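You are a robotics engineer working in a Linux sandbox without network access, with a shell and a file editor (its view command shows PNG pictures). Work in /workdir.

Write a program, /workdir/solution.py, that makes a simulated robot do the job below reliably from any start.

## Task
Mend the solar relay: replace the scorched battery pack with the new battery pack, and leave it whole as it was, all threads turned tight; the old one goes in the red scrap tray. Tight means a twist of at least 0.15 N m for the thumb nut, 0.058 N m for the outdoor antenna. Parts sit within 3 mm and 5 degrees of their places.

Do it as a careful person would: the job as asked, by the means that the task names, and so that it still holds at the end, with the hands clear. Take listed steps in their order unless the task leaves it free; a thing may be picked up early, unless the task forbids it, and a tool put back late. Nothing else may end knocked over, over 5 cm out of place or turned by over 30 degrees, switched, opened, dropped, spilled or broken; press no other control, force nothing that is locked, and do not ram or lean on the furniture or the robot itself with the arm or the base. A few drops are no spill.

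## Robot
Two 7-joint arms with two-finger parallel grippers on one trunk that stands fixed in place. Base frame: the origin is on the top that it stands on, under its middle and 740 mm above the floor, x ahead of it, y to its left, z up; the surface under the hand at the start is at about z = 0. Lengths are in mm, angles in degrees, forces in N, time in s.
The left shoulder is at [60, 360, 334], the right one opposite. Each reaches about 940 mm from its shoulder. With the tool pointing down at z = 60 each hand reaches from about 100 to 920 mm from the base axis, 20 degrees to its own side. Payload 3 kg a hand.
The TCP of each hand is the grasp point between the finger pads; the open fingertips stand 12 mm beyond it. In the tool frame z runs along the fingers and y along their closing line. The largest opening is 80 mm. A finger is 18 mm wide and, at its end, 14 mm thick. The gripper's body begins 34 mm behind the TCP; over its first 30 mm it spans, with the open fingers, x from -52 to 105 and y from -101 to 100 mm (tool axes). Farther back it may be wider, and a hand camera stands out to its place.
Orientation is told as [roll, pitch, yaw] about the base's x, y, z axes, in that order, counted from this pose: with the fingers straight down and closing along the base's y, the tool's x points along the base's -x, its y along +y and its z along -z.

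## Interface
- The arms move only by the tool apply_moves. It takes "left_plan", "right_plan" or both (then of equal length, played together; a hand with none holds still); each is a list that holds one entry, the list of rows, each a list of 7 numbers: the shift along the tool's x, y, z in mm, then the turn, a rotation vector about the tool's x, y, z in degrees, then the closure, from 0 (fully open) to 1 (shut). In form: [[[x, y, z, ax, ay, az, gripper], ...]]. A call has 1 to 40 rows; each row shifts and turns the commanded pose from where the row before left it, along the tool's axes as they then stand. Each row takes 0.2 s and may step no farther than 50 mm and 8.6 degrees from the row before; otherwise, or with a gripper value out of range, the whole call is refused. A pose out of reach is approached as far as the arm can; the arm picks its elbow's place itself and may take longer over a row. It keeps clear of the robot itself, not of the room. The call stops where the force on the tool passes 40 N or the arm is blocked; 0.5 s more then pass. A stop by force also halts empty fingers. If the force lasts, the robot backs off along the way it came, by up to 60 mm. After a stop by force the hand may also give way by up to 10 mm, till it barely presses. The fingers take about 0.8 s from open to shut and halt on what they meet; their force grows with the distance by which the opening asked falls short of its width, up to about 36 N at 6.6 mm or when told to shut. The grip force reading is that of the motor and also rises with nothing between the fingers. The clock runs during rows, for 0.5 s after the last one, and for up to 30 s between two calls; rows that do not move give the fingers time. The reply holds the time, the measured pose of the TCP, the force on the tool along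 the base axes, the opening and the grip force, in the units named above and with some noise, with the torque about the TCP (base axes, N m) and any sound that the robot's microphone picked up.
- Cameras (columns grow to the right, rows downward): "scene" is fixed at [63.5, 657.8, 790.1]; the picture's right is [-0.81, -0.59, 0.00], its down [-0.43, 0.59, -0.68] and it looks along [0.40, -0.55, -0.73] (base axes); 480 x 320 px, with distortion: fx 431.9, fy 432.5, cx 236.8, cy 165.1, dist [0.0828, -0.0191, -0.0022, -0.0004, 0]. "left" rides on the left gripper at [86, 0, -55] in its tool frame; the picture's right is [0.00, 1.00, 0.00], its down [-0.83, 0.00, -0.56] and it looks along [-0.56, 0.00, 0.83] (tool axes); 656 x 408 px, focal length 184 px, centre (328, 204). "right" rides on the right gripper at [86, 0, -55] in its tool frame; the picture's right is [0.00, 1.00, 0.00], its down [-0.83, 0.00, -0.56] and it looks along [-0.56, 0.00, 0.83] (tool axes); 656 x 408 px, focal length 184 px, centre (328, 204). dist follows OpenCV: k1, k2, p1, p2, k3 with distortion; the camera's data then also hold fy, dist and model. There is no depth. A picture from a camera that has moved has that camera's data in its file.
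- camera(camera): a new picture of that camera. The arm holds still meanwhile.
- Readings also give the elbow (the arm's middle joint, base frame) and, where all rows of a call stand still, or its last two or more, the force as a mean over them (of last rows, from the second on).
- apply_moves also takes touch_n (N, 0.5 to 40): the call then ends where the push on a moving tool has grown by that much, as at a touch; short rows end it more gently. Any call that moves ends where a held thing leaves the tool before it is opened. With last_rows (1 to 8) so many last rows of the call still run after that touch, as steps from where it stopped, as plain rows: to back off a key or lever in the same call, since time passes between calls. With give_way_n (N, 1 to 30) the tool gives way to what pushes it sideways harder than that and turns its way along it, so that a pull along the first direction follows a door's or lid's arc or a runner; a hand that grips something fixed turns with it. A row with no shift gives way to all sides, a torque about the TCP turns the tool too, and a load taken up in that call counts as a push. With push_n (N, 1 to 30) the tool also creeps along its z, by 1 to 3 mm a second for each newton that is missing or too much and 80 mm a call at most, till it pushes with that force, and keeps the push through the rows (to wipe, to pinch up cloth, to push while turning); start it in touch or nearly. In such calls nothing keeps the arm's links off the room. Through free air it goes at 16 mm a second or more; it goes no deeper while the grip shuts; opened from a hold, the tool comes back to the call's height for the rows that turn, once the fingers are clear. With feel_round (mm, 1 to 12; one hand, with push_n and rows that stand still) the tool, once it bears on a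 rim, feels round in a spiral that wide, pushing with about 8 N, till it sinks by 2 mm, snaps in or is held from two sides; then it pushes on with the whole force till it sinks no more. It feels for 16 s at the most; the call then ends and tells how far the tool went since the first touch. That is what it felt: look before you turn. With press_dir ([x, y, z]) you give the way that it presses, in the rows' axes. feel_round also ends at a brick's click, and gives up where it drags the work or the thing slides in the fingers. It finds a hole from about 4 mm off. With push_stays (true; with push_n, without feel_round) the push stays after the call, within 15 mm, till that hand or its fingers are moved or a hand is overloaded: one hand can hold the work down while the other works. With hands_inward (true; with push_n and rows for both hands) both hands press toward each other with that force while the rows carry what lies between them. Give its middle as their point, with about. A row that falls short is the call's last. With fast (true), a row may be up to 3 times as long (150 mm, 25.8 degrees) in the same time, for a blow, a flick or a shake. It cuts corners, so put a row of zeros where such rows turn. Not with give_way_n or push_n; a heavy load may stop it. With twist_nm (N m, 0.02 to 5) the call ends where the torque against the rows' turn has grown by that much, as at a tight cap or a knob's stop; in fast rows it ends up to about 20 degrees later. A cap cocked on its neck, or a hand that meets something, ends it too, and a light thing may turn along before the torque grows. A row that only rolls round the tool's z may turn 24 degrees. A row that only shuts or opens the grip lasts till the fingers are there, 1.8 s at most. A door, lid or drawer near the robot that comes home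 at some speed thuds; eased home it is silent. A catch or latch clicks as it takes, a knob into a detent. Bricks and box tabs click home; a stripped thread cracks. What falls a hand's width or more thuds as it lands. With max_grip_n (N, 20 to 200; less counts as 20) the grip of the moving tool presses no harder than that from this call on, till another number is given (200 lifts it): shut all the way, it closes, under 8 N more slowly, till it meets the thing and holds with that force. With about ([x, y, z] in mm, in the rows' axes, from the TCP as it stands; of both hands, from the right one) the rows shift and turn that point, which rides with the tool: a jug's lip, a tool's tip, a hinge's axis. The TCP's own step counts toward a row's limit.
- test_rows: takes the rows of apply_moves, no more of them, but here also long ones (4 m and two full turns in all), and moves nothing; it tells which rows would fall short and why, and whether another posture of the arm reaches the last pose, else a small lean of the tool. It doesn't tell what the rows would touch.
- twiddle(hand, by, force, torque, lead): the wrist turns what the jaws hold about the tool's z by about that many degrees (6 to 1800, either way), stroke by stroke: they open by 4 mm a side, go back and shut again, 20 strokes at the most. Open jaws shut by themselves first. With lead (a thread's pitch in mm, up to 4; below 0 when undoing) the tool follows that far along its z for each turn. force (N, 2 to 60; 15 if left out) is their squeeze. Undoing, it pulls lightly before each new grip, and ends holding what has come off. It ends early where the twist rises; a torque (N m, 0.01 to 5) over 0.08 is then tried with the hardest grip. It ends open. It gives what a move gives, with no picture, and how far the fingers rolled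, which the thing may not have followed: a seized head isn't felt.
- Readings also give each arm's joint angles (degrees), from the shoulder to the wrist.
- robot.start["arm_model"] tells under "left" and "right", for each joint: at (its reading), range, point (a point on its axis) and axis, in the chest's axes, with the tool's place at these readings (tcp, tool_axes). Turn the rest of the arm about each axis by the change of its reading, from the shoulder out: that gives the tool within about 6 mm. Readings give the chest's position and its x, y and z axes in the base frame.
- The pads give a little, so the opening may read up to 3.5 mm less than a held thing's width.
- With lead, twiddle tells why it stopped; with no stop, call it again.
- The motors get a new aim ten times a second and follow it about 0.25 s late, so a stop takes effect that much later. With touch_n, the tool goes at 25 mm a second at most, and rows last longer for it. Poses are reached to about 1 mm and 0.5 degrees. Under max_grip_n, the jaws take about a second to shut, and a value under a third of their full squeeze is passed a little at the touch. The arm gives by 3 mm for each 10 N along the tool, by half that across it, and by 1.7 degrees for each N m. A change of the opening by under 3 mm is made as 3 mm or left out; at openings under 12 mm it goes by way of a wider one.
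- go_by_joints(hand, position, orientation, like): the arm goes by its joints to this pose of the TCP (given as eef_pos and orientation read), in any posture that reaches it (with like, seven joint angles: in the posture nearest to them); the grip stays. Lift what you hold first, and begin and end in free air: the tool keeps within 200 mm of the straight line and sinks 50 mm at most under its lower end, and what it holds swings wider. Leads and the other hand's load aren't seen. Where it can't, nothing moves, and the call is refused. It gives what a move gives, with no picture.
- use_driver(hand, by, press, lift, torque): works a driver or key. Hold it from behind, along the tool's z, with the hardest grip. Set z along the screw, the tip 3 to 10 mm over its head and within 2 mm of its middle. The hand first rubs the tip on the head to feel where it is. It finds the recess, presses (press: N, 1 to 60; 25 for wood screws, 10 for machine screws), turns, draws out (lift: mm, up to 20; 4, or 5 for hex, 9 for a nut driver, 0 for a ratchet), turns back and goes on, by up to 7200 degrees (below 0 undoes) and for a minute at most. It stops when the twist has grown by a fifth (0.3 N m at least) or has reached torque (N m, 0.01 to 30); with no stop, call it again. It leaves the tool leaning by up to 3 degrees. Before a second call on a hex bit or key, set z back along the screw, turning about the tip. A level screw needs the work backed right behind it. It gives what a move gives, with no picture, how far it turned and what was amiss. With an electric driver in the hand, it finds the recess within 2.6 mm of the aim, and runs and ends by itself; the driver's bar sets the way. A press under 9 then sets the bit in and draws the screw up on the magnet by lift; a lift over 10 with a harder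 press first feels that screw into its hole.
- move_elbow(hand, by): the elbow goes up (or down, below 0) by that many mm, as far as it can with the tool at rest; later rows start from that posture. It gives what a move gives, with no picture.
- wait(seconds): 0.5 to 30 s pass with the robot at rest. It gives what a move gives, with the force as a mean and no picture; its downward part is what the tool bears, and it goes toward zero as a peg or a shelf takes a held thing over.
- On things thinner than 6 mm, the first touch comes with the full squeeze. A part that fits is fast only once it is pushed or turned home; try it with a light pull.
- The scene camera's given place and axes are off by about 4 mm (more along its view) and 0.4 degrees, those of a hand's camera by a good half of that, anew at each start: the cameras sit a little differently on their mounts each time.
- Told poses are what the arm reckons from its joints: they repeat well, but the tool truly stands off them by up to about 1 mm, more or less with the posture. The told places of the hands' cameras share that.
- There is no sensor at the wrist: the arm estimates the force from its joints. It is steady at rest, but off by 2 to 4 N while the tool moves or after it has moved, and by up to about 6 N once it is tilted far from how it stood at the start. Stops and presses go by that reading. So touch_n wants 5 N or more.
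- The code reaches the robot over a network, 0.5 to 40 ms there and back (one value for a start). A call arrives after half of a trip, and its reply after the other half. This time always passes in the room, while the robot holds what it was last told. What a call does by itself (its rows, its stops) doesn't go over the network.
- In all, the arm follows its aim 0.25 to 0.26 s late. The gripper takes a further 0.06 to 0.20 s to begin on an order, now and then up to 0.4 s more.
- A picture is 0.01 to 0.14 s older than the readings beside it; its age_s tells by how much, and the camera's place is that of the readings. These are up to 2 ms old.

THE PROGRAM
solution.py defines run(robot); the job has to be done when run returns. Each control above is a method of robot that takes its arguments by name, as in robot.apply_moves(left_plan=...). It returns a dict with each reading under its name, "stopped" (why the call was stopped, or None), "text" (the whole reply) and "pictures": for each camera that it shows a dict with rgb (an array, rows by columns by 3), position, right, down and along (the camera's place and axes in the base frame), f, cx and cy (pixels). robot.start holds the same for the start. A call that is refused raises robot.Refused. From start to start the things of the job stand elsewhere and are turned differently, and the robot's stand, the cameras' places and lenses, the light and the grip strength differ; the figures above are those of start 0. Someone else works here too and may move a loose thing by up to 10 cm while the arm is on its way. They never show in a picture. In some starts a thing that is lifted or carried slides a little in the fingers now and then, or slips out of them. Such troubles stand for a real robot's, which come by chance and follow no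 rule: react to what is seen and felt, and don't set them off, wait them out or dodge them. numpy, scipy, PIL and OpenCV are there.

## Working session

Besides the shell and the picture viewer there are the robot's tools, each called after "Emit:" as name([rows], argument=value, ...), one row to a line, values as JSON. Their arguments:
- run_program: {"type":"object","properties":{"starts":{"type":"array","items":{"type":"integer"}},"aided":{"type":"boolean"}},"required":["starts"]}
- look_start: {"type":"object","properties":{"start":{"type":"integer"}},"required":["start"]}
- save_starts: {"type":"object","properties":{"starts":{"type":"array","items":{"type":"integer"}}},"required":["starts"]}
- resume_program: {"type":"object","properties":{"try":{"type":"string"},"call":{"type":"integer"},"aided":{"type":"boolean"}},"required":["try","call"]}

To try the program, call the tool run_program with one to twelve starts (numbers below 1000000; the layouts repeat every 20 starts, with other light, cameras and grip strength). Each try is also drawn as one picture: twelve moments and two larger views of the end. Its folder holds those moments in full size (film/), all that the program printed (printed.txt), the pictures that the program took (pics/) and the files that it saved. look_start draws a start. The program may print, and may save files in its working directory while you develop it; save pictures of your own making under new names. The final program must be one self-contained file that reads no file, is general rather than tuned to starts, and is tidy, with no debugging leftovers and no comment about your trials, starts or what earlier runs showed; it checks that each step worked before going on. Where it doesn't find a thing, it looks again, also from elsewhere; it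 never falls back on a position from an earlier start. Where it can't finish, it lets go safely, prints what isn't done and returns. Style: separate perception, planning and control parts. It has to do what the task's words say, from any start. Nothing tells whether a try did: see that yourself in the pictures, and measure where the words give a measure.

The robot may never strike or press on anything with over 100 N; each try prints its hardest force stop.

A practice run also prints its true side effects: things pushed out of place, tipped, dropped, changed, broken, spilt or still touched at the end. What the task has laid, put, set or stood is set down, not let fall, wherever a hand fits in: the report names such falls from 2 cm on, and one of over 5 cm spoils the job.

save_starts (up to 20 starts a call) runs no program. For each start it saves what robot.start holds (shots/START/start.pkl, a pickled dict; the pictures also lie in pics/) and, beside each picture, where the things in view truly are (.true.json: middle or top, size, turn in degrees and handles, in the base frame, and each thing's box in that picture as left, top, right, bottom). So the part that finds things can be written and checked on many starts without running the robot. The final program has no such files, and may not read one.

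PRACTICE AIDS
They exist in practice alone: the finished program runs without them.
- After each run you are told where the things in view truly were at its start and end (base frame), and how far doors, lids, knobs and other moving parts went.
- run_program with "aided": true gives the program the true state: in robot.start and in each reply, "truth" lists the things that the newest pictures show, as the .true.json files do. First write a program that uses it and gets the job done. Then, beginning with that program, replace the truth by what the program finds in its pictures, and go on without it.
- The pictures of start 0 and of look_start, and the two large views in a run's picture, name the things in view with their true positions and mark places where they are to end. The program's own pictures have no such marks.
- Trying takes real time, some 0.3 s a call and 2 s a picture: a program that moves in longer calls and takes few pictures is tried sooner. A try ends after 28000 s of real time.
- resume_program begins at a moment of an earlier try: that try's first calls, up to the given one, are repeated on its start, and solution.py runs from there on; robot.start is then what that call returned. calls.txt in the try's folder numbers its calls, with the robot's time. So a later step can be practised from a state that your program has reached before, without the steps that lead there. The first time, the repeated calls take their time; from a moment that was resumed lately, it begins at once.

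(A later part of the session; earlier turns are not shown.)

```bash
cd /workdir && cat src/50_job.py
```

```text
# =============================================================================
# Job
# =============================================================================

LOOKOUTS = [[(400, -120, 340, -55), (400, 0, 340, 0), (400, 150, 340, 80), (330, 0, 340, 190)],
            [(460, 200, 330, 140), (300, 180, 330, 30), (330, -60, 330, -40), (480, -200, 330, 110)]]
SEARCH_PLACES = [(380, 0), (330, 280), (330, -280), (560, 250), (560, -250)]
PROBES = [(0, 0), (0, 0), (-1.2, 0), (1.2, 0), (0, 1), (0, -1), (-2.5, 0), (2.5, 0)]


class Job:
    def __init__(self, robot):
        self.arms = [Arm(robot, "left"), Arm(robot, "right")]
        self.arm = self.main = self.helper = None
        self.scene = Scene()
        self.load = self.grip = None

    # ----- getting about -----

    def go(self, goal, clearance=0.0, then=None):
        """Travel to a stance, or as far above it as the things below demand, if the arm can go on to `then`."""
        if self.arm.swivel > 90 and not self.load:
            self.straighten()
        if not self.try_ways(goal, clearance, then):
            log("   way refused")  # DEV
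            self.straighten()
            if not self.try_ways(goal, clearance, then):
                self.arm.reach.refused.append(goal if then is None else then)
                raise Retry("the arm finds no way")

    def try_ways(self, goal, clearance=0.0, then=None):
        arm, heights = self.arm, self.scene.heights(self.load)
        points = hand_points(round(max(arm.width, arm.opening)), 0)
        floor = max(130, min(arm.stance[2], goal[2]))
        if self.load:
            points = np.vstack([points, self.grip.pose.inverse() @ self.load.model.corners,
                                self.grip.pose.inverse() @ footprint(self.load.model)])
            floor = 28 - (points @ tool_pose(goal).R[2]).min()
        goal = changed(goal, z=goal[2] + max(0, clearance - slack(heights, goal, points)))
        arm.raise_elbow()
        for way in routes(arm.reach, arm.stance, goal, heights, points, floor):
            if arm.can_follow(way + ([] if then is None else between(goal, then, 25))):
                arm.travel(way)
                return True
        return False

    def straighten(self):
        """Bring the arm into its usual posture, in the middle of its reach."""
        arm = self.arm
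        place = arm.reach.place_at(500, np.clip(arm.reach.bearing(arm.stance), *sorted(arm.reach.open_side)))
        if self.try_ways(upright(*place, 200, arm.reach.yaw_at(place, -45)), 70) and arm.swivel > 45:
            arm.unswivel()

    def use(self, arm):
        """Let this arm work and the other rest."""
        if arm is not self.arm:
            self.go(self.arm.reach.rest)
            self.arm.raise_elbow()
            self.arm = arm
        if not arm.mount.known:
            self.calibrate()

    # ----- looking -----

    def look(self):
        if self.load:
            self.load.pose = self.arm.measured @ self.grip.pose.inverse()
        view = self.arm.look()
        snapshot(self, view)  # DEV
        return view

    def look_round(self, place, heights, wrists=(-165, -45, 75)):
        """Pictures of a place from several sides, as far as the arm can take them."""
        reach, views = self.arm.reach, []
        place = reach.nearest(place)
        wrists = sorted(wrists, reverse=bool(reach.wrist(self.arm.stance) > -45))
        for wrist, z in zip(wrists, itertools.cycle(heights)):
            with contextlib.suppress(Retry):
                self.go(upright(*place, z, reach.yaw_at(place, wrist)), 25)
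                views.append(self.look())
        return views or [self.look()]

    def survey(self):
        left, self.arm = self.arms
        for arm in self.arms:
            arm.rise(360, 40)
        left.move(left.reach.rest)
        views = []
        for lookouts in LOOKOUTS:
            for lookout in lookouts:
                self.arm.move(upright(*lookout))
                views.append(self.look())
            if self.scene.survey(views):
                return
        raise Trouble("relay, new pack, tray and leaflet were not all found")

    def calibrate(self):
        """Look at the relay from all sides to learn how the camera sits."""
        for _ in range(3):
            views = self.look_round(self.scene.base.centre, (300, 205), (-180, -90, 0, 90))
            if self.scene.calibrate(views):
                return
            self.arm.mount.error = Pose()
            self.scene.follow(self.scene.base, views, 200)
        raise Trouble("the relay does not look as it should")

    def find(self, thing, near):
        """Look for a thing from several sides, first round a place and then all over the table."""
        scene = self.scene
        for place in [near, *SEARCH_PLACES]:
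            views = self.look_round(place, (210,))
            scene.review(views, thing)
            if thing not in scene.parts or thing.where == "relay":
                if scene.follow(thing, views, 260):
                    return
            elif scene.locate(thing, views, place, 260):
                if scene.locate(thing, self.look_round(thing.centre, (thing.centre[2] + 90,)), thing.centre, 40):
                    return
                thing.where = None
        raise Trouble(f"the {thing.name} is not to be found")

    def see(self, thing, view):
        """Update a thing from a picture; if it has gone from its place, find it and plan anew.

        A close picture shows too little of a large thing to tell where it has gone.
        """
        before = thing.pose
        seen = self.scene.follow(thing, [view])
        moved = np.linalg.norm(thing.pose.t - before.t) > 12 or abs((thing.pose @ before.inverse()).yaw) > 12
        if not seen or (moved and thing in (self.scene.tray, *self.scene.relay())):
            self.find(thing, thing.centre)
        if moved or not seen:
            raise Retry(f"the {thing.name} has been moved")

    # ----- taking -----

    def pick(self, part, stance, grip):
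        arm, in_slot = self.arm, part.where in ("relay", "studs")
        if in_slot and part.turns:
            stance = changed(stance, yaw=self.sweep(part, stance)[0])
        on_part = part.pose.inverse() @ tool_pose(stance)
        arm.opening = grip.opening
        self.go(backed(stance, 45), 15, stance)
        self.see(part, self.look())
        stance = stance_of(part.pose @ on_part, stance[3])
        ready = backed(stance, 45)
        arm.move(ready)
        before = part.pose
        touched = arm.play(between(ready, stance, 5), touch_n=7)
        if touched and np.linalg.norm(arm.measured.t - stance[:3]) > (5 if part.where == "astray" else 2.5):
            log("   pick blocked", arm.measured.t - stance[:3])  # DEV
            arm.reach.refused.append(stance)
        elif part.where == "astray" or (self.scene.follow(part, [self.look()], 0)
                                        and np.linalg.norm(part.pose.t - before.t) < 2.5):
            arm.grip(0)
            if abs(arm.width - grip.width) < 2.5:
                return self.take_up(part, grip)
            log("   pick missed", arm.width)  # DEV
            arm.grip(grip.opening)
        arm.move(ready, 15)
        if part.where == "astray":
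            self.find(part, part.centre)
        raise Retry()

    def take_up(self, part, grip):
        """Free a gripped part from where it is."""
        arm, where = self.arm, part.where
        if where in ("relay", "studs") and part.turns:
            self.unscrew(part, part.turns if where == "relay" else 0)
        self.load, self.grip, part.where = part, grip, "hand"
        if where in ("relay", "studs"):
            arm.rise(STUD_TOP + part.height + 12, 12)
        elif where == "astray":
            arm.rise(arm.stance[2] + 25, 8)

    def sweep(self, part, stance):
        """The widest span of yaws through which the hand can turn at a stance."""
        reach, planner = self.arm.reach, self.planner(part, "table")
        spans = [[]]
        for yaw in sorted(reach.yaw_at(stance, np.linspace(reach.WRIST[0] + 3, reach.WRIST[1] - 3, 30))):
            if planner.stance(reach, tool_pose(changed(stance, yaw=yaw)), planner.round_relay, part.opening) is None:
                spans.append([])
            else:
                spans[-1].append(yaw)
        span = max(spans, key=len)
        if len(span) < 5:
            raise Trouble(f"there is no room to turn the {part.name}")
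        return span[0], span[-1]

    def unscrew(self, part, turns):
        """Turn the gripped part off its thread, and see that the relay stays behind when it is raised."""
        arm, scene, where = self.arm, self.scene, part.where
        sweep = self.sweep(part, arm.stance)
        yaw = scene.base.pose.yaw
        arm.roll(-25, PITCH, 5)
        if scene.follow(scene.base, [self.look()], 0) and abs(wrap(scene.base.pose.yaw - yaw)) > 15:
            raise Trouble(f"the relay turns along with the {part.name}")
        for angle in [370 * turns + 130] + [360] * (2 + part.turns - turns):
            arm.wind(-angle, sweep, part.opening)
            low = arm.stance
            arm.rise(low[2] + 6, 2)
            part.where = None
            flat = scene.relay_is_flat(self.look())
            part.where = where
            if flat:
                return
            arm.move(low, 2)
        raise Trouble(f"the {part.name} does not come off")

    # ----- putting -----

    def aim(self, part, host, place, yaw):
        """Look how the part is held and where its host is; returns the stance for the part's place on the host."""
        view = self.look()
        if abs(self.arm.width - self.grip.width) > 4:
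            raise Lost()
        self.scene.follow_held(part, view)
        grip = self.grip
        self.grip = Grip(part.pose.inverse() @ view.hand.pose, grip.opening, grip.width, grip.proper)
        log("   in hand", self.grip.pose.inverse().t, stance_of(self.grip.pose, 0)[3:])  # DEV
        if host:
            self.see(host, view)
        return stance_of((host.pose @ place if host else place) @ self.grip.pose, yaw)

    def let_go(self, part, pose, where):
        part.pose, part.where, self.load = pose, where, None
        self.arm.grip(min(80, self.grip.width + 8))

    def lay(self, part, where, stance, target):
        """Set the held part down on the table or in the tray."""
        arm, scene = self.arm, self.scene
        host = scene.tray if where == "tray" else None
        place = host.pose.inverse() @ target if host else target
        self.go(stance, 120 if host else 25, stance)
        top = arm.stance[2]
        for _ in range(2):
            stance = self.aim(part, host, place, stance[3])
            arm.move(changed(stance, z=top))
            touched = arm.feel_down([(stance[2] + 6, 5), (stance[2] - 10, 1.5)], 5)
            log("   touch", touched, arm.measured.t[2] - stance[2])  # DEV
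            if touched and arm.measured.t[2] < stance[2] + 4.5:
                break
            arm.rise(top)
        else:
            arm.reach.refused.append(stance)
            scene.review(self.look_round(target.t, (210,)), part)
            raise Retry()
        pose = settled(part, tool_pose(stance) @ self.grip.pose.inverse(), TRAY_FLOOR if host else 0)
        self.let_go(part, pose, where if host or pose.tilt < 1 else "astray")
        arm.move(backed(arm.stance, 45), 20)
        self.see(part, self.look())
        scene.settle(part, part.pose)

    def fit(self, part, stance, target):
        """Put the held part into its slot in the relay."""
        arm, scene = self.arm, self.scene
        place = scene.base.pose.inverse() @ target
        over = STUD_TOP + 12 - part.slot.t[2]
        self.go(changed(stance, z=stance[2] + over), 0, stance)
        arm.heard = ""
        for aside in PROBES:
            stance = self.aim(part, scene.base, place, stance[3])
            stance[:2] += tool_pose(stance).R[:2, :2] @ aside
            arm.move(changed(stance, z=stance[2] + over - 6))
            seat = stance[2] + part.turns * PITCH
            entry = stance[2] + (10 if part.model is COVER else over - 12)
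            legs = [(entry + 4, 5), (max(entry - 4, seat + 5), 2), (seat + 5, 5), (seat - 6, 1.5)]
            touched = arm.feel_down(legs, 10 if part is scene.new_pack else 5 if part.turns else 6)
            log("   touch", touched, arm.measured.t[2] - seat, arm.measured.t - stance[:3])  # DEV
            if touched and arm.measured.t[2] < seat + 2.2:
                break
            arm.rise(stance[2] + over, 8)
        else:
            self.grip.proper = False
            raise Retry()
        if part is scene.new_pack and not self.snap_in():
            arm.rise(stance[2] + over, 8)
            raise Retry()
        if part.turns:
            self.screw_on(part)
        self.let_go(part, scene.base.pose @ part.slot, "relay")
        arm.rise(max(STUD_TOP, part.pose.t[2] + part.model.height) + 25, 12)
        self.check_seat(part)

    def snap_in(self):
        """Press the held pack down. True if it is heard to snap home."""
        arm = self.arm
        for force in (22, 9):
            if "snap" not in arm.heard:
                arm.feel_down([(arm.stance[2] - 14, 1)], force)
        log("   snap", arm.heard)  # DEV
        arm.move(changed(arm.stance, z=arm.measured.t[2]), 2)
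        return "snap" in arm.heard

    def check_seat(self, part):
        scene = self.scene
        for views in (lambda: [self.look()], lambda: self.look_round(part.centre, (part.centre[2] + 110,))):
            views = views()
            if scene.follow(scene.base, views) and scene.is_seated(part, views):
                return
        log("NOT SEATED", part.name)  # DEV
        part.where = None
        self.find(part, part.centre)
        raise Retry()

    def centre_on(self, part, turns_left):
        """With open jaws, look where the relay has drifted and get over the part again. Returns the drift in yaw."""
        arm, scene = self.arm, self.scene
        yaw = scene.base.pose.yaw
        arm.grip(part.opening)
        scene.follow(scene.base, [self.look()], 0)
        arm.move(upright(*scene.base.pose @ part.slot @ (0, 0, turns_left * PITCH + part.height), arm.stance[3]), 3)
        return abs(wrap(scene.base.pose.yaw - yaw))

    def screw_on(self, part):
        """Run the part down its thread by long strokes, and tighten it by feel."""
        arm, scene = self.arm, self.scene
        arm.turn_about((scene.base.pose @ part.slot).t, 80)
        self.let_go(part, scene.base.pose @ part.slot, None)
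        left = 360 * (part.turns - 0.6) - 80
        while self.centre_on(part, 0.6 + left / 360) < 8 and left > 1:
            left = arm.wind(left, self.sweep(part, arm.stance), part.opening, twist_nm=0.24)
        self.tighten(part)

    def tighten(self, part):
        """Turn the part till the twist rises, then a little at a time, till the twist that it takes is proved."""
        arm, twists = self.arm, []
        for _ in range(7):
            arm.roll(arm.stance[3] - np.mean(self.sweep(part, arm.stance)))
            if twists or arm.twiddle(700, part.torque + 0.03):
                twists.append(arm.try_twist(11, part.opening))
                log("   twist", part.name, arm.reply["clock"], len(twists), twists[-1])  # DEV
                if np.mean(twists) > part.torque + 0.05 / len(twists):
                    return
                if twists[-1] < 0.3 * part.torque:
                    twists = []
            self.centre_on(part, 0)
        raise Trouble(f"the {part.name} does not get tight")

    # ----- the repair -----

    def planner(self, part, goal):
        return Planner(self.scene, part, goal, self.main.reach, self.helper.reach)

    def choose_arms(self):
        def drawback(arm):
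            reach, scene = arm.reach, self.scene
            relay, *others = [reach.distance(thing.centre) for thing in (scene.base, scene.new_pack, scene.tray)]
            return (max(0, 400 - relay, relay - 680) / 10 + abs(relay - 520) / 500
                    + sum(not reach.NEAR + 15 < distance < reach.FAR - 15 for distance in others))

        self.main, self.helper = sorted(self.arms, key=drawback)

    def make_room(self, part, goal):
        """Move a laid part that keeps the hand from gripping this one."""
        near = [other for other in self.scene.parts if other is not part and other.where in ("table", "astray")
                and np.linalg.norm(other.centre - part.centre) < 170 + other.model.radius]
        near.sort(key=lambda other: np.linalg.norm(other.centre - part.centre) - other.model.radius)
        for count in range(1, len(near) + 1):
            with self.scene.without(near[:count]):
                helps = self.planner(part, goal).pick(self.arm.stance)
            for other in near[:count][::-1] if helps else ():
                if self.planner(other, "table").pick(self.arm.stance):
                    return self.bring(other, "table", 6)
        self.shove(part, goal)

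    def shove(self, part, goal):
        """Push a part out of a corner with the shut fingers."""
        push = part.where in ("table", "astray") and self.planner(part, goal).shove(self.arm.stance)
        if not push:
            raise Trouble(f"there is no way to grip the {part.name}")
        reach, first, last = push
        log("  plan shove", first, last)  # DEV
        self.use(self.main if reach is self.main.reach else self.helper)
        arm = self.arm
        arm.opening = 0
        self.go(backed(first, 45), 15, first)
        self.see(part, self.look())
        arm.move(backed(first, 45))
        if arm.play(between(arm.stance, first, 5), touch_n=7) or arm.play(between(first, last, 4), touch_n=6):
            reach.refused.append(first)
        arm.move(np.r_[arm.stance[:3] - 4 * unit(last - first)[:3], arm.stance[3:]])
        arm.move(backed(arm.stance, 45), 15)
        arm.grip(part.opening)
        part.where = None
        self.find(part, last)

    def advance(self, part, goal):
        """Take the part up or put it down. True once it has been put at its goal."""
        planner = self.planner(part, goal)
        if not self.load:
            choice = planner.pick(self.arm.stance)
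            if choice is None:
                self.make_room(part, goal)
                return False
            reach, stance, grip = choice
            log("  plan pick", part.where, reach is self.main.reach, stance, grip.cost, grip.width)  # DEV
            self.use(self.main if reach is self.main.reach else self.helper)
            self.pick(part, stance, grip)
            return False
        reach = self.arm.reach
        wrist = -45 + 60 * reach.sign if goal == "relay" and part.turns else reach.wrist(self.arm.stance)
        choice = planner.put(reach, self.grip, wrist)
        if choice is None:
            raise Trouble(f"there is no place for the {part.name}")
        where, stance, target = choice
        log("  plan put", where, stance, target.tilt)  # DEV
        if where == "relay":
            self.fit(part, stance, target)
        else:
            self.lay(part, where, stance, target)
        return part.where == goal

    def bring(self, part, goal, moves=24):
        """Get a part to the relay, the tray or a free spot on the table."""
        for arm in self.arms:
            arm.reach.refused = []
        mishap = None
        for _ in range(moves):
            try:
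                if mishap:
                    self.recover(part, mishap)
                    mishap = None
                if part.where == goal == "tray" or self.advance(part, goal):
                    return
            except Retry:
                log("RETRY", part.name)  # DEV
                continue
            except (Lost, Blocked) as exception:
                log(type(exception).__name__.upper(), part.name)  # DEV
                mishap = exception
        raise Trouble(f"the {part.name} could not be moved")

    def recover(self, part, mishap):
        """After a part has slipped out or the arm has run into something, see how things lie."""
        arm, near = self.arm, self.arm.stance[:3]
        if isinstance(mishap, Lost):
            if self.load:
                part.pose = arm.measured @ self.grip.pose.inverse()
            self.load = part.where = None
            arm.grip(part.opening)
        with contextlib.suppress(Blocked):
            arm.rise(min(near[2] + 60, 260))
        if part.where is None:
            self.find(part, near)
        else:
            self.scene.review(self.look_round(near, (210,)), self.load)

    def mend(self):
        scene = self.scene
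        self.survey()
        self.choose_arms()
        self.use(self.main)
        in_the_way = scene.parts[:-2]
        for part in in_the_way:
            self.bring(part, "table")
        self.bring(scene.old_pack, "tray")
        for part in [scene.new_pack, *reversed(in_the_way)]:
            self.bring(part, "relay")
        self.inspect()

    def inspect(self):
        """Look the closed relay over."""
        scene = self.scene
        views = self.look_round(scene.base.centre, (230,))
        if not scene.follow(scene.base, views):
            raise Trouble("the relay does not look as it should")
        for part in scene.parts:
            if (part.turns or part.model is COVER) and not scene.is_seated(part, views):
                raise Trouble(f"the {part.name} is not in its place")

    def withdraw(self):
        """Set down whatever is held, let go and take the hand away."""
        with contextlib.suppress(Trouble):
            if self.load:
                self.bring(self.load, "table", 4)
        with contextlib.suppress(Trouble):
            if self.load:
                self.arm.feel_down([(13, 4)], 6)
        with contextlib.suppress(Trouble):
            if not self.arm.opening:
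                self.load = None
                self.arm.grip(min(80, self.arm.width + 8))
                self.arm.move(backed(self.arm.stance, 30), 15)
            if self.scene.leaflet:
                self.go(self.arm.reach.rest)

    def undone(self):
        """What is not where it should end."""
        return [f"the {part.name} is not in the {goal}" for part in self.scene.parts
                for goal in ["tray" if part is self.scene.old_pack else "relay"] if part.where != goal]


def run(robot):
    job = Job(robot)
    try:
        job.mend()
        print("The relay is mended.")
    except (Trouble, robot.Refused) as trouble:
        print("Not done:", "; ".join([str(trouble), *job.undone()]))
        log("TROUBLE", str(trouble))  # DEV
    with contextlib.suppress(robot.Refused):
        job.withdraw()
```

```bash
cd /workdir && cat src/30_planning.py
```

```text
# =============================================================================
# Planning
# =============================================================================
# A stance is a pose of the tool as (x, y, z, yaw, lean about its x, lean about its y).
# Its yaw is not wrapped: it tells how far the wrist is wound.

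WRIST_IN_TOOL = (0, 0, -215)
CEILING = 480
MOST_LEAN = 56


def upright(x, y, z, yaw):
    return np.array([x, y, z, yaw, 0.0, 0.0])


def changed(stance, z=None, yaw=None):
    return np.r_[stance[:2], stance[2] if z is None else z, stance[3] if yaw is None else yaw, stance[4:]]


def backed(stance, distance):
    """The stance drawn back along the tool's axis."""
    return np.r_[tool_pose(stance) @ (0, 0, -distance), stance[3:]]


def lean_of(tool):
    return 180 - tool.tilt


def tool_pose(stance):
    return Pose(turn([0, 0, stance[3]]) @ DOWN @ turn([stance[4], stance[5], 0]), stance[:3])


def stance_of(pose, near_yaw):
    down = -pose.R[2]
    axis = np.cross(down, (0, 0, 1))
    lean = unit(axis) * math.degrees(math.atan2(np.linalg.norm(axis), down[2]))
    yaw = Pose(pose.R @ turn(lean).T @ DOWN).yaw
    return np.r_[pose.t, near_yaw + wrap(yaw - near_yaw), lean[:2]]


def between(start, goal, step):
    """Stances from start to goal, close enough for one row each."""
    gap = np.asarray(goal) - start
    n = max(1, math.ceil(np.linalg.norm(gap[:3]) / step), math.ceil(np.linalg.norm(gap[3:]) / 8.2))
    return list(np.linspace(start, goal, n + 1)[1:])


class Reach:
    """Where one arm works well with the tool pointing down."""

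    NEAR, FAR, CAMERA_NEAR, OTHER_NEAR = 285, 788, 228, 190
    WRIST = (-190, 100)

    def __init__(self, side):
        self.refused = []
        self.sign = 1 if side == "left" else -1
        self.shoulder = np.array([60.0, 360.0 * self.sign])
        self.open_side = (-80 * self.sign, -45 * self.sign)
        self.rest = upright(280, 670 * self.sign, 380, 50 * self.sign)

    def distance(self, place):
        return np.linalg.norm(np.asarray(place)[..., :2] - self.shoulder, axis=-1)

    def bearing(self, place):
        way = np.asarray(place)[..., :2] - self.shoulder
        return np.degrees(np.arctan2(way[..., 1], way[..., 0]))

    def place_at(self, distance, bearing):
        return self.shoulder + distance * np.array([math.cos(math.radians(bearing)), math.sin(math.radians(bearing))])

    def yaw_at(self, place, wrist):
        return self.bearing(place) + self.sign * wrist

    def wrist(self, stance):
        return self.sign * (stance[3] - self.bearing(stance))

    def stance_for(self, tool):
        """The stance for a pose of the tool, with the wrist wound to lie nearest to the middle of its range."""
        return stance_of(tool, self.yaw_at(tool.t, sum(self.WRIST) / 2))

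    def covers(self, place):
        return (self.NEAR < self.distance(place)) & (self.distance(place) < self.FAR)

    def allows(self, stance):
        wrist, camera = tool_pose(stance) @ [WRIST_IN_TOOL, (113, 0, -50)]
        return (self.covers(wrist) and self.distance(camera) >= self.CAMERA_NEAR
                and self.WRIST[0] <= self.wrist(stance) <= self.WRIST[1])

    def ease(self, stance):
        """By how much the wrist keeps off the limits of its reach and off the other arm's shoulder."""
        wrist = tool_pose(stance) @ WRIST_IN_TOOL
        own, other = self.distance(wrist), self.distance(wrist * (1, -1, 1))
        return min(own - self.NEAR, self.FAR - own, other - self.OTHER_NEAR)

    def has_refused(self, stance):
        """Whether the arm has already failed to get to a stance like this one."""
        return any((np.abs(stance - other) < (20, 20, 60, 35, 15, 15)).all() for other in self.refused)

    def nearest(self, place, margin=90):
        """The place nearest to the given one where the wrist may turn all round."""
        own, other = self.distance(CELLS), self.distance(CELLS * (1, -1))
        places = CELLS[(self.NEAR + margin < own) & (own < self.FAR - margin) & (other > self.OTHER_NEAR + margin)]
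        return places[np.linalg.norm(places - place[:2], axis=1).argmin()]


def slab(x0, x1, y0, y1, z):
    x, y = np.meshgrid(*[np.linspace(a, b, math.ceil(abs(b - a) / 9) + 1) for a, b in ((x0, x1), (y0, y1))])
    return np.c_[x.ravel(), y.ravel(), np.full(x.size, z)]


def hand_slabs(opening, least=None):
    """The underside of gripper, camera and fingers as (x0, x1, y0, y1, z), in the tool frame.

    least: the narrowest opening that the fingers pass through, if they move.
    """
    slabs = [(-26, 26, -101, 101, -34), (-33, 33, -101, 101, -48), (-53, -26, -17, 17, -44), (26, 114, -35, 35, -46)]
    inner = (opening if least is None else least) / 2
    return slabs + [(-9, 9, *sorted((side * inner, side * (opening / 2 + outer))), z)
                    for side in (1, -1) for outer, z in ((14, 12), (21, -6), (40, -20))]


@functools.lru_cache(64)
def hand_points(opening, least=None):
    return np.vstack([slab(*bounds) for bounds in hand_slabs(opening, least)])


def misses(tool, opening, cloud, margin=0.5):
    """Whether the open hand, coming along its axis to a pose, misses all points of a cloud."""
    local = tool.inverse() @ cloud
    x, y, z = local[(np.abs(local[:, :2]) < 115 + margin).all(1)].T
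    return not any(((z < low + margin) & (x0 - margin < x) & (x < x1 + margin) & (y0 - margin < y) & (y < y1 + margin)).any()
                   for x0, x1, y0, y1, low in hand_slabs(opening)[::-1])


def cloud_of(things):
    """Points on the edges and on the tops of things."""
    surface = np.max([tops(thing) for thing in things], axis=0)
    return np.vstack([np.c_[CELLS[surface > 0], surface[surface > 0]], *[t.pose @ t.model.skin for t in things]])


def footprint(model):
    """Points that cover a model's underside."""
    low, high = model.corners.min(0), model.corners.max(0)
    return slab(low[0], high[0], low[1], high[1], low[2])


WRIST_POINTS = np.vstack([slab(-33, 33, -101, 101, -75), slab(-33, 33, -101, 101, -100), ring(50, -80),
                          ring(63, -130), ring(63, -180), ring(110, -230), ring(110, -300)])


def slack(heights, stance, points):
    """By how much points that ride with the tool clear what is under them."""
    if math.hypot(*stance[4:]) > 20:
        points = np.vstack([points, WRIST_POINTS])
    points = tool_pose(stance) @ points
    return float((points[:, 2] - cell_values(heights, points)).min())


def swing(reach, start, goal):
    """Stances a third of a row apart that swing round the shoulder from start to goal."""
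    ends = np.array([[reach.distance(s), reach.bearing(s), *s[2:]] for s in (start, goal)])
    length = math.hypot(ends[1, 0] - ends[0, 0], ends[:, 0].max() * math.radians(ends[1, 1] - ends[0, 1]))
    rows = max(1, math.ceil(length / 34), math.ceil(np.linalg.norm(goal[3:] - start[3:]) / 8.1))
    return [np.r_[reach.place_at(*row[:2]), row[2:]] for row in np.linspace(*ends, 3 * rows + 1)[1:]]


def route(reach, corners, heights, points, floor):
    """Stances past these corners, no higher than the things below demand and no lower than floor."""
    start, goal = corners[0], corners[-1]
    path = [start, *[stance for a, b in zip(corners, corners[1:]) for stance in swing(reach, a, b)]]
    need = np.array([stance[2] - slack(heights, stance, points) + 10 for stance in path])
    need = np.array([need[max(0, i - 4):i + 5].max() for i in range(0, len(need), 3)])
    need = np.minimum(np.maximum.accumulate(need), np.maximum.accumulate(need[::-1])[::-1])
    gone = np.arange(len(need)) * 25
    z = np.max([need, np.full(len(need), floor), start[2] - gone, goal[2] - gone[::-1]], axis=0)
    path = [start, *[changed(stance, z=height) for stance, height in zip(path[::3], z)], goal]
    return [stance for a, b in zip(path, path[1:]) if np.abs(b - a).max() > 0.01 for stance in between(a, b, 45)]


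def way_out(start, heights, points):
    """Stances that take the hand out of the margin round a tall thing, if it stands within that."""
    def is_clear(stance):
        return stance[2] - slack(heights, stance, points) < CEILING - 10

    if is_clear(start):
        return []
    heights = grown(heights, 4)
    steps = [np.r_[shift, yaw, 0, 0] for radius in (0, 10, 25) for shift in ring(radius, 0, n=8) for yaw in (0, -15, 15)]
    goal = next((start + step for step in sorted(steps, key=np.linalg.norm) if is_clear(start + step)), start)
    return between(start, goal, 10)


def routes(reach, start, goal, heights, points, floor):
    """Ways from start to goal, short and low ones first. The wrist turns on the way or at one place."""
    def wound(place, like):
        return np.r_[place[:2], like[2], reach.yaw_at(place, reach.wrist(like)), like[4:]]

    out = way_out(start, heights, points)
    start = out[-1] if out else start
    bearing = (reach.bearing(start) + reach.bearing(goal)) / 2
    places = [start, goal, reach.place_at(420, bearing), reach.place_at(600, bearing)]
    plans = [[start, goal], *[[start, wound(place, start), wound(place, goal), goal] for place in places]]
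    ways = [out + (route(reach, corners, heights, points, floor) or [goal]) for corners in plans]
    costs = [(max(stance[2] for stance in way), len(way)) for way in ways]
    order = sorted(range(len(ways)), key=lambda i: costs[i][0] / 8 + costs[i][1])
    return [ways[i] for i in order if costs[i][0] < CEILING]


def is_over_table(tool, opening):
    return (hand_points(opening) @ tool.R[2]).min() + tool.t[2] > 1.5


def rests_clear(tool, opening):
    """Whether the hand can stand at a pose over an empty table, with its closing line level."""
    return lean_of(tool) < MOST_LEAN and abs(tool.R[2, 1]) < 0.1 and is_over_table(tool, opening)


def behind(skin, centre, heading):
    """Poses of the tool with the shut fingertips just behind a body that is to be pushed along a heading."""
    for lean, yaw in itertools.product((0, 15, -15, 30, -30, 45, -45), (0, 180, 90, 270)):
        R = turn([0, 0, heading + yaw]) @ DOWN @ turn([0, lean, 0])
        tips = rect(18, 28, 12) @ R.T
        start = Pose.flat(*(centre - tips.mean(0))[:2], skin[:, 2].min() + 2 - tips[:, 2].min(), heading)
        tools = (Pose(R, start @ (-back, 0, 0)) for back in range(12, 90, 2))
        yield from itertools.islice((tool for tool in tools if misses(tool, 0, skin, 2)), 1)


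def is_inside(points, model, margin):
    return any((points @ solid.normals.T < solid.offsets + margin).all(1).any() for solid in model.solids)


class Planner:
    """Chooses how to grip one part and where to put it next, on its way to "relay", "tray" or "table"."""

    COMFORT, PATIENCE = 35, 16

    def __init__(self, scene, part, goal, main, helper):
        self.scene, self.part, self.goal, self.main, self.helper = scene, part, goal, main, helper
        self.reaches = [main, helper]
        self.takers = self.reaches if goal == "tray" else [main]
        self.heights = scene.heights(part)
        self.roomy = grown(self.heights, 12)
        self.round_relay = scene.heights(part, *scene.relay())
        self.usual_grips = [grip for grip in part.upright_grips() if not grip.cost]
        self.dead_ends = set()
        self.spots = functools.cache(lambda: self.free_spots(15) + self.free_spots(50))
        self.rests, self.landing = functools.cache(self.find_rests), functools.cache(self.find_landing)
        self.righting_grips, self.shapes = functools.cache(self.find_righting_grips), functools.cache(self.find_shapes)
        self.goes_direct = functools.cache(lambda reach, grip: bool(self.direct(reach, grip)))

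    def stance(self, reach, tool, heights, opening):
        """The stance for a pose of the tool, or None if it is out of reach or not clear."""
        stance = reach.stance_for(tool)
        clear = reach.allows(stance) and slack(heights, stance, hand_points(opening)) > 1.5
        return stance if clear and not reach.has_refused(stance) else None

    def variants(self, pose, in_slot=False):
        """The poses of a round part that are as good as this one."""
        if self.part.model.period:
            return [pose]
        ends = [pose, flipped(pose)] if self.part.model is SLEEVE and pose.tilt > 45 else [pose]
        return [end @ Pose.flat(0, 0, 0, yaw) for end in ends for yaw in (self.part.yaws if in_slot else ALL_ROUND)]

    # ----- where to put it -----

    def free_spots(self, ease):
        """Poses on bare wood, the best first, that leave room for the hand wherever it has yet to work."""
        scene, part = self.scene, self.part
        free = scene.wood & (self.heights == 0)
        room = cv2.distanceTransform(free.astype(np.uint8), cv2.DIST_L2, 5) * CELL
        loose = [other for other in scene.parts if other is not part and other.where in ("table", "astray")]
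        keep_off = [(other.centre, other.opening / 2 + 45) for other in loose]
        if part.model.height > 40:
            sooner = [other for other in loose if scene.parts.index(other) > scene.parts.index(part)]
            keep_off += [(scene.base.pose @ (*stud, 0), 140) for stud in STUDS]
            keep_off += [(other.centre, 140) for other in [scene.tray, *sooner]]
        for place, radius in keep_off:
            room[np.linalg.norm(CELLS - place[:2], axis=-1) < radius - ease] = 0
        places = CELLS[::4, ::4][room[::4, ::4] > 15]
        places = places[np.any([reach.covers(places) for reach in self.takers], axis=0)]
        cramped = sum(np.maximum(0, 240 - np.linalg.norm(places - fixture.pose.t[:2], axis=1)) for fixture in FIXTURES)
        way = np.linalg.norm(places - scene.base.centre[:2], axis=1) + 2 * cramped
        spots = []
        for yaw in range(0, 360 if part.model.period else 1, 20):
            covered = (Pose.flat(0, 0, 0, yaw) @ footprint(part.model))[:, :2]
            least = cell_values(room, places[:, None] + covered).min(1)
            cost = way + 3 * np.maximum(0, 50 - least)
            cost += 0.7 * abs(wrap(yaw - part.pose.yaw)) * bool(part.model.period)
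            spots += [(c, *place, yaw) for c, place in zip(cost[least > 15], places[least > 15])]
        return [Pose.flat(x, y, 0, yaw) for _, x, y, yaw in sorted(spots)]

    def find_rests(self, axis):
        """Costs and poses in which the part may be let go, the best first; a squat one settles from a little tip."""
        rests = []
        for rank, way in enumerate(self.part.ways):
            most = min(self.part.tip, 18) if rank else self.part.tip
            rests += [(500 * rank + 8 * abs(tip), resting(self.part.model, way @ turn(tip * np.array(axis))))
                      for tip in sorted(range(-most, most + 1, 6), key=abs)]
        return rests

    def find_landing(self, grip):
        """The pose nearest to upright in which a grip can set the part down on an empty table, and its cost."""
        for cost, pose in self.rests(tuple(grip.pose.R[:, 1].round(3))):
            if rests_clear(pose @ grip.pose, grip.opening):
                return pose, cost + lean_of(pose @ grip.pose)
        return None, math.inf

    def direct(self, reach, grip):
        """Pairs of stance and target with which this grip takes the part straight to the relay or the tray."""
        part, scene = self.part, self.scene
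        if self.goal == "relay" and reach is self.main and grip.proper:
            options = [(self.stance(reach, target @ grip.pose, self.round_relay, part.opening), target)
                       for target in self.variants(scene.base.pose @ part.slot, True)]
            return [option for option in options if option[0] is not None]
        way = min(part.ways, key=lambda way: lean_of(Pose(way) @ grip.pose))
        if self.goal == "tray" and lean_of(Pose(way) @ grip.pose) < 3:
            options = []
            for lean, x, yaw in itertools.product((0, 14, -14, 24, -24), (0, -20, 20), range(0, 360, 30)):
                lying = resting(part.model, way @ turn(lean * grip.pose.R[:, 1]))
                target = scene.tray.pose @ Pose.flat(x, 0, TRAY_FLOOR, yaw) @ lying
                stance = self.stance(reach, target @ grip.pose, self.heights, grip.width + 8)
                if stance is not None and reach.ease(stance) > 10:
                    cost = (abs(lean) + abs(x) / 5 + abs(wrap(yaw, 180)) / 8 + abs(reach.wrist(stance) + 45) / 30
                            + max(0, self.COMFORT - reach.ease(stance)))
                    options.append((cost, stance, target))
            return [option[1:] for option in sorted(options, key=lambda option: option[0])[:1]]
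        return []

    def leads_on(self, pose):
        """Whether the part, laid at a pose, is easily picked up again and taken to its goal or set more upright."""
        way = self.part.way_of(pose)
        if cell_values(self.heights, pose @ self.part.model.skin).any():
            return False
        grips = self.righting_grips(way) if way else self.usual_grips
        for (tool, grip), reach in itertools.product(self.approaches(pose, grips), self.takers):
            stance = self.stance(reach, tool, self.roomy, grip.opening)
            if stance is not None and reach.ease(stance) > self.COMFORT:
                if way and misses(tool, grip.opening, self.shapes()[0], 10):
                    return True
                if not way and (self.goal == "table" or self.goes_direct(reach, grip)):
                    return True
        return False

    def find_righting_grips(self, way):
        """From each side, the best grip that takes the part, lying this way on an empty table, nearer to upright."""
        pose = resting(self.part.model, self.part.ways[way])
        grips = [grip for grip in self.part.leaning_grips if rests_clear(pose @ grip.pose, grip.opening)
                 and self.landing(grip)[1] < 500 * way and self.is_safe(grip)]
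        grips.sort(key=lambda grip: grip.cost + self.landing(grip)[1], reverse=True)
        return list({grip.pose.R.round(2).tobytes(): grip for grip in grips}.values())

    def aside(self, reach, grip):
        """Pairs of stance and target with which this grip sets the part down at the best spot on the table."""
        lying, _ = self.landing(grip)
        for spot in self.spots() if lying else ():
            if reach.covers(spot.t):
                options = [(self.stance(reach, place @ lying @ grip.pose, self.roomy, grip.opening), place @ lying)
                           for place in self.variants(spot)]
                options = [(stance, target) for stance, target in options
                           if stance is not None and reach.ease(stance) > self.COMFORT]
                if self.part.way_of(lying):
                    options = [option for option in options if self.leads_on(settled(self.part, option[1], 0))]
                if options and self.leads_on(settled(self.part, options[0][1], 0)):
                    return options
        return []

    def put(self, reach, grip, wrist):
        """Where the held part goes next, as (where, stance, target) with the wrist near an angle; or None."""
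        options = self.direct(reach, grip)
        where, options = (self.goal, options) if options else ("table", self.aside(reach, grip))
        return (where, *min(options, key=lambda option: abs(reach.wrist(option[0]) - wrist))) if options else None

    # ----- how to take it -----

    def approaches(self, pose, grips, in_slot=False):
        """Pairs of tool pose and grip that take the part, at a pose, from above and without touching the table."""
        axes = np.array([grip.pose.R for grip in grips]).reshape(-1, 3, 3)
        for variant in self.variants(pose, in_slot):
            _, closing, pointing = (variant.R[2] @ axes).T
            for index in np.flatnonzero((-pointing > math.cos(math.radians(MOST_LEAN))) & (np.abs(closing) < 0.55)):
                grip = grips[index]
                if is_over_table(variant @ grip.pose, grip.opening):
                    yield variant @ grip.pose, grip

    def is_safe(self, grip):
        """Whether the hand touches the part with its pads only."""
        model = self.part.model
        return not grip.cost or ((grip.pose.inverse() @ model.corners)[:, 2].min() > -30
                                 and not is_inside(grip.pose @ hand_points(grip.width + 5), model, 1))

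    def pick(self, start):
        """The best (reach, stance, grip) from which the part can be put somewhere useful, or None."""
        part = self.part
        if part.where in ("relay", "studs"):
            approaches = self.approaches(part.pose, self.usual_grips, in_slot=True)
            return self.best_pick([self.main], self.round_relay, approaches, start)
        approaches = self.approaches(part.pose, part.upright_grips(part.where == "table"))
        return self.best_pick(self.reaches, self.heights, approaches, start) or self.tight_pick(part.pose, start)

    def find_shapes(self):
        """The exact shapes of the other things, as a cloud, and the heights of what the hand has to keep well off."""
        things = self.scene.things(self.part, self.scene.leaflet)
        return cloud_of(things), self.scene.heights(self.part, *things)

    def tight_pick(self, pose, start):
        """Where the usual grips have no room to spare, try all grips against the exact shapes."""
        part, choice = self.part, None
        cloud, heights = self.shapes()
        ranked = sorted(self.approaches(pose, part.upright_grips(part.where == "table") + part.leaning_grips),
                        key=lambda option: lean_of(option[0]) + option[1].cost + self.landing(option[1])[1])
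        free = ((tool, grip) for tool, grip in ranked if misses(tool, grip.opening, cloud) and self.is_safe(grip))
        while not choice and len(self.dead_ends) < self.PATIENCE and (batch := list(itertools.islice(free, 150))):
            choice = self.best_pick(self.reaches, heights, batch, start)
        return choice

    def best_pick(self, reaches, heights, approaches, start):
        options = []
        for (tool, grip), reach in itertools.product(approaches, reaches):
            stance = self.stance(reach, tool, heights, grip.opening)
            if stance is not None:
                wrist = reach.wrist(stance)
                cost = (grip.cost + 2 * abs(stance[4]) + abs(stance[5]) + 120 * (reach is self.helper)
                        + 0.5 * abs(wrist + 45) + 0.15 * abs(wrist - reach.wrist(start))
                        + (0 if self.goes_direct(reach, grip) else 400 + self.landing(grip)[1])
                        + 30 * max(0, self.COMFORT - 10 - reach.ease(stance)))
                options.append((cost, reach, stance, grip))
        for cost, reach, stance, grip in sorted(options, key=lambda option: option[0]):
            if cost < math.inf and (reach, grip) not in self.dead_ends and len(self.dead_ends) < self.PATIENCE:
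                if self.goes_direct(reach, grip) or self.aside(reach, grip):
                    return reach, stance, grip
                self.dead_ends.add((reach, grip))
        return None

    # ----- how to free it -----

    def shove(self, start):
        """(reach, first stance, last stance) of a push with shut fingers after which the part can be gripped."""
        part = self.part
        skin = part.pose @ part.model.skin
        surface = np.max([tops(thing) for thing in self.scene.things(part)], axis=0)
        cloud, heights = self.shapes()
        for length, heading in itertools.product((35, 70, 110), range(0, 360, 20)):
            steps = np.outer(np.linspace(0, length, length // 8), turn([0, 0, heading])[:, 0])
            end = part.pose.shifted(*steps[-1] * 0.8)
            if (cell_values(surface, skin + steps[1:, None]) > skin[:, 2] + 1).any():
                continue
            if not cell_values(grown(np.uint8(self.scene.wood), 60), end.t):
                continue
            pushes = ((reach, *[self.stance(reach, tool.shifted(*step), heights, 0) for step in (steps[0], steps[-1])])
                      for tool in behind(skin, part.centre, heading)
                      if all(misses(tool.shifted(*step), 0, cloud) for step in steps) for reach in self.reaches)
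            push = next((push for push in pushes if push[1] is not None and push[2] is not None), None)
            if push and self.tight_pick(end, start):
                return push
        return None
```

```bash
cd /workdir && cat src/40_control.py src/00_head.py; grep -n "#11[0-9]\|#12[0-9]" runs/042_start407/*.txt | head -30; ls runs/042_start407
```

```text
# =============================================================================
# Control
# =============================================================================


class Arm:
    """One arm. It reckons the commanded pose, to which the rows are relative."""

    PRECISION = np.repeat([0.4, math.radians(0.25)], 3)

    def __init__(self, robot, side):
        self.robot, self.side, self.reply = robot, side, robot.start
        self.reach, self.mount = Reach(side), Mount()
        self.opening, self.heard = self.width, ""
        self._take_measured(self.reach.yaw_at(self.read("eef_pos"), self.read("joint angles")[6]))

    def read(self, name):
        return self.reply[f"{self.side}_{name}"]

    @property
    def measured(self):
        R = Rotation.from_euler("xyz", self.read("orientation"), degrees=True).as_matrix()
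        return Pose(R @ DOWN, self.read("eef_pos"))

    @property
    def width(self):
        return self.read("grip_width")

    def look(self):
        picture = self.robot.camera(camera=self.side)["pictures"][self.side]
        return View(picture, self.mount, self.measured.t, self.width)

    def _take_measured(self, near_yaw):
        self.commanded, self.certainty = self.measured, np.zeros((6, 6))
        self.stance = stance_of(self.commanded, near_yaw)
        self._reconcile(0.2)

    def _reconcile(self, weight=1.0):
        """Correct the commanded pose by a reading at rest (recursive least squares for a rigid offset)."""
        measured, commanded = self.measured, self.commanded
        gap = np.r_[measured.t - commanded.t, Rotation.from_matrix(measured.R @ commanded.R.T).as_rotvec()]
        effect = np.eye(6)
        effect[:3, 3:] = np.cross(np.eye(3), commanded.t).T
        effect /= self.PRECISION[:, None]
        kept = 0.85 if np.linalg.norm(gap[:3]) < 2.5 else 0.1
        self.certainty = kept * self.certainty + weight * effect.T @ effect
        offset = np.linalg.solve(self.certainty, weight * effect.T @ (gap / self.PRECISION))
        self.commanded = Pose(turn(np.degrees(offset[3:])), offset[:3]) @ commanded
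        self.stance = stance_of(self.commanded, self.stance[3])
        log("   gap", gap[:3], np.degrees(gap[3:])) if weight == 1 else None  # DEV

    def _rows(self, stances):
        """Rows that lead through the stances, and the pose that they end at."""
        rows, pose = [], self.commanded
        for stance in stances:
            step = pose.inverse() @ tool_pose(stance)
            shift, spin = np.round(step.t, 1), np.round(Rotation.from_matrix(step.R).as_rotvec(degrees=True), 2)
            if abs(spin[2]) > 8.5 and np.linalg.norm(shift[:2]) < 0.5:
                shift[:2] = spin[:2] = 0
            pose = pose @ Pose(turn(spin), shift)
            rows.append([*map(float, shift), *map(float, spin), float(np.clip(1 - self.opening / 80, 0, 1))])
        return rows, pose

    def can_follow(self, stances):
        rows, _ = self._rows(stances[::-math.ceil(len(stances) / 40)][::-1])
        try:
            return "fall short" not in self.robot.test_rows(**{f"{self.side}_plan": [rows]})["text"]
        except self.robot.Refused:
            return False

    def _resume(self, stances):
        """After a stop, take up the commanded pose where the arm has got to."""
        if "row's line" in (self.reply["stopped"] or ""):
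            way = unit(stances[-1][:3] - stances[0][:3])
            self.stance = np.r_[stances[0][:3] + way * ((self.measured.t - stances[0][:3]) @ way), stances[-1][3:]]
            self.commanded = tool_pose(self.stance)
        else:
            wound = self.reach.yaw_at(self.measured.t, self.read("joint angles")[6])
            self._take_measured(np.clip(wound, *sorted((stances[0][3], stances[-1][3]))))

    def play(self, stances, **guards):
        """Pass through the stances, one row each. True if a stop ended the move early."""
        for first in range(0, len(stances), 40):
            part = [self.stance, *stances[first:first + 40]]
            rows, self.commanded = self._rows(part[1:])
            self.stance = np.array(part[-1], float)
            self.reply = self.robot.apply_moves(**{f"{self.side}_plan": [rows]}, **guards)
            self.heard += self.reply["text"].partition("heard:")[2]
            if self.reply["stopped"] or "out of reach" in self.reply["text"]:
                self._resume(part)
                if "left the tool" in self.reply["text"]:
                    raise Lost("a part has slipped out")
                return True
        return False

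    def raise_elbow(self):
        """Turning the wrist lets the elbow wander sideways, toward the other arm; bring it back up."""
        way, elbow = unit(self.stance[:2] - self.reach.shoulder), self.read("elbow")[:2] - self.reach.shoulder
        if abs(way[0] * elbow[1] - way[1] * elbow[0]) > 110:
            self.reply = self.robot.move_elbow(hand=self.side, by=200)

    @property
    def swivel(self):
        """How far the upper arm is turned about its length; it drifts while the upper arm stands upright."""
        return abs(self.read("joint angles")[2])

    def unswivel(self):
        """Go by the joints to the same pose with the upper arm turned back."""
        joints = self.read("joint angles")
        like = [-self.reach.sign * float(self.reach.bearing(self.stance)), 0, 0, joints[3], 0, joints[5],
                float(self.reach.wrist(self.stance))]
        with contextlib.suppress(self.robot.Refused):
            self.reply = self.robot.go_by_joints(hand=self.side, position=self.read("eef_pos"),
                                                 orientation=self.read("orientation"), like=like)
            self._take_measured(self.stance[3])

    def travel(self, stances):
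        """Follow a way through free air and come to rest at its end."""
        if self.play([*stances, stances[-1]]):
            self.reach.refused.append(stances[-1])
            raise Blocked("the arm was stopped on its way")
        self._reconcile()

    def move(self, goal, step=40.0):
        self.travel(between(self.stance, goal, step))

    def rise(self, z, step=20.0):
        if z > self.stance[2]:
            self.move(changed(self.stance, z=z), step)

    def feel_down(self, legs, force):
        """Go down by legs of (height, step) till the push grows by `force`. True on a touch."""
        stances = [self.stance]
        for z, step in legs:
            if z < stances[-1][2]:
                stances += between(stances[-1], changed(self.stance, z=z), step)
        return self.play(stances[1:], touch_n=force)

    def grip(self, opening):
        self.opening = opening
        self.play([self.stance])

    def roll(self, angle, pitch=0.0, step=23.0, **guards):
        """Turn about the tool's axis, clockwise from above, sinking by `pitch` a turn. True if stopped."""
        goal = changed(self.stance, z=self.stance[2] - pitch * angle / 360, yaw=self.stance[3] - angle)
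        return self.play(list(np.linspace(self.stance, goal, math.ceil(abs(angle) / step) + 1)[1:]), **guards)

    def turn_about(self, axis, angle):
        """Screw the tool clockwise about an upright axis that need not be its own."""
        start, first = self.stance, Pose.flat(*axis[:2]).inverse() @ tool_pose(self.stance)
        self.play([stance_of(Pose.flat(*axis[:2], -PITCH * a / 360, -a) @ first, start[3] - a)
                   for a in np.linspace(0, angle, math.ceil(abs(angle) / 8) + 1)[1:]])

    def wind(self, angle, sweep, opening, **guards):
        """Turn a threaded part by regripped strokes between two yaws. Returns the angle that a stop left undone."""
        first, last = sweep[::-1] if angle > 0 else sweep
        while abs(angle) > 1:
            if abs(last - self.stance[3]) < min(abs(angle), 40):
                self.grip(opening)
                self.roll(self.stance[3] - first)
            if self.opening:
                self.grip(0)
            yaw = self.stance[3]
            stopped = self.roll(math.copysign(min(abs(angle), abs(last - yaw)), angle), PITCH, **guards)
            angle -= yaw - self.stance[3]
            if stopped:
                return angle
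        return 0

    def twiddle(self, angle, torque):
        """Screw on gently. True if the twist has risen to the torque; the jaws end open."""
        self.reply = self.robot.twiddle(hand=self.side, by=angle, force=15, torque=torque, lead=PITCH)
        self._take_measured(self.stance[3])
        self.opening = self.width
        return "rose to the torque" in self.reply["text"]

    def try_twist(self, angle, opening):
        """Grip, turn on by an angle and let go. Returns by how much the twist on the wrist fell as the jaws opened."""
        self.grip(0)
        self.roll(angle, step=2)
        held = self.read("wrist_torque")[2]
        self.grip(opening)
        return held - self.read("wrist_torque")[2]


"""Mend the solar relay: open it, swap the battery pack and close it again.

The program has five parts:
  geometry    rigid poses and solid models of the things on the table
  perception  finds those models in the pictures of the hand cameras
  planning    chooses arms, grips, carrying heights and places to lay parts
  control     turns goals into rows for one arm
  job         the steps of the repair, each checked before the next
Lengths are in mm, angles in degrees, forces in N.
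"""
import contextlib
import functools
import itertools
import math

import cv2
import numpy as np
from scipy.spatial import ConvexHull
from scipy.spatial.transform import Rotation


class Trouble(Exception):
    """A step has failed."""


class Retry(Trouble):
    """Something is not as it was thought to be; the move has to be planned anew."""


class Blocked(Trouble):
    """The arm was stopped on a way that should have been free."""


class Lost(Trouble):
    """The hand no longer holds what it should."""


runs/042_start407/log.txt:55:#110 ap l 176.6 379.1 -195.0 60.8 | 0.2 8.0 -59.2 F -1.3 0.3 0.9 T 0.0 w 21.9 J -12 -6
runs/042_start407/log.txt:57:#111 ap l 178.9 375.0 -190.4 16.3 | 0.2 8.0 -59.2 F -0.9 -0.3 0.1 T 0.04 w 21.9 J -11 -6 touch=7
runs/042_start407/log.txt:58:#112 ap l 180.0 375.1 -190.3 16.2 | -0.3 7.8 -59.3 F -0.31 -0.36 0.57 T 0.0 w 9.2 J -10 -6
runs/042_start407/log.txt:59:#113 ap l 181.5 374.8 -190.3 41.0 | -0.3 7.8 -59.3 F 0.0 -0.4 -0.6 T -0.08 w 9.2 J -11 -6
runs/042_start407/log.txt:62:#114 test 
runs/042_start407/log.txt:63:#115 ap l 186.0 219.0 80.6 41.5 | 0.3 8.0 -105.0 F -1.6 -0.5 0.6 T -0.13 w 9.2 J -16 -30
runs/042_start407/log.txt:65:#116 pic 8
runs/042_start407/log.txt:68:#117 ap l 187.0 218.9 80.7 41.2 | 0.1 8.0 -104.9 F -1.4 -0.5 0.2 T -0.16 w 9.2 J -16 -30
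runs/042_start407/log.txt:70:#118 ap l 189.5 219.2 80.1 15.7 | 0.2 8.0 -104.8 F -0.6 0.5 1.6 T 0.03 w 9.2 J -14 -30 touch=5 stopped in row 10 (left hand): TOUCH
runs/042_start407/log.txt:72:#119 ap l 190.9 219.2 80.0 15.7 | 0.2 8.0 -104.8 F -0.89 0.47 1.3 T 0.02 w 18.0 J -14 -30
runs/042_start407/log.txt:73:#120 ap l 192.2 217.3 74.4 60.8 | 0.2 7.9 -104.9 F -0.2 -0.4 -0.4 T -0.17 w 18.0 J -15 -29
runs/042_start407/log.txt:75:#121 pic 9
runs/042_start407/log.txt:79:#122 test 
runs/042_start407/log.txt:80:#123 ap l 195.3 214.9 63.9 59.7 | -0.1 2.1 -104.4 F -1.2 -0.4 0.1 T -0.05 w 21.1 J -14 -42
runs/042_start407/log.txt:82:#124 pic 10
runs/042_start407/log.txt:84:#125 ap l 196.3 214.8 64.0 59.5 | -0.1 2.1 -104.4 F -1.2 -0.4 0.1 T -0.05 w 21.1 J -14 -42
runs/042_start407/log.txt:86:#126 ap l 198.8 216.0 65.4 14.0 | -0.1 2.1 -104.4 F 0.3 -0.9 0.7 T 0.19 w 21.1 J -4 -47 touch=7
runs/042_start407/log.txt:87:#127 ap l 199.9 215.9 65.5 13.9 | -0.1 2.1 -104.9 F 0.23 -0.88 0.76 T 0.16 w 9.0 J -4 -47
runs/042_start407/log.txt:88:#128 ap l 201.4 215.3 65.5 39.3 | -0.1 2.1 -104.9 F 0.6 -0.6 -0.6 T 0.03 w 9.0 J -9 -46
runs/042_start407/log.txt:91:#129 test 
calls.txt
film
film.png
log.txt
pics
pics.pkl
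printed.txt
solution.py
step1.pkl
```

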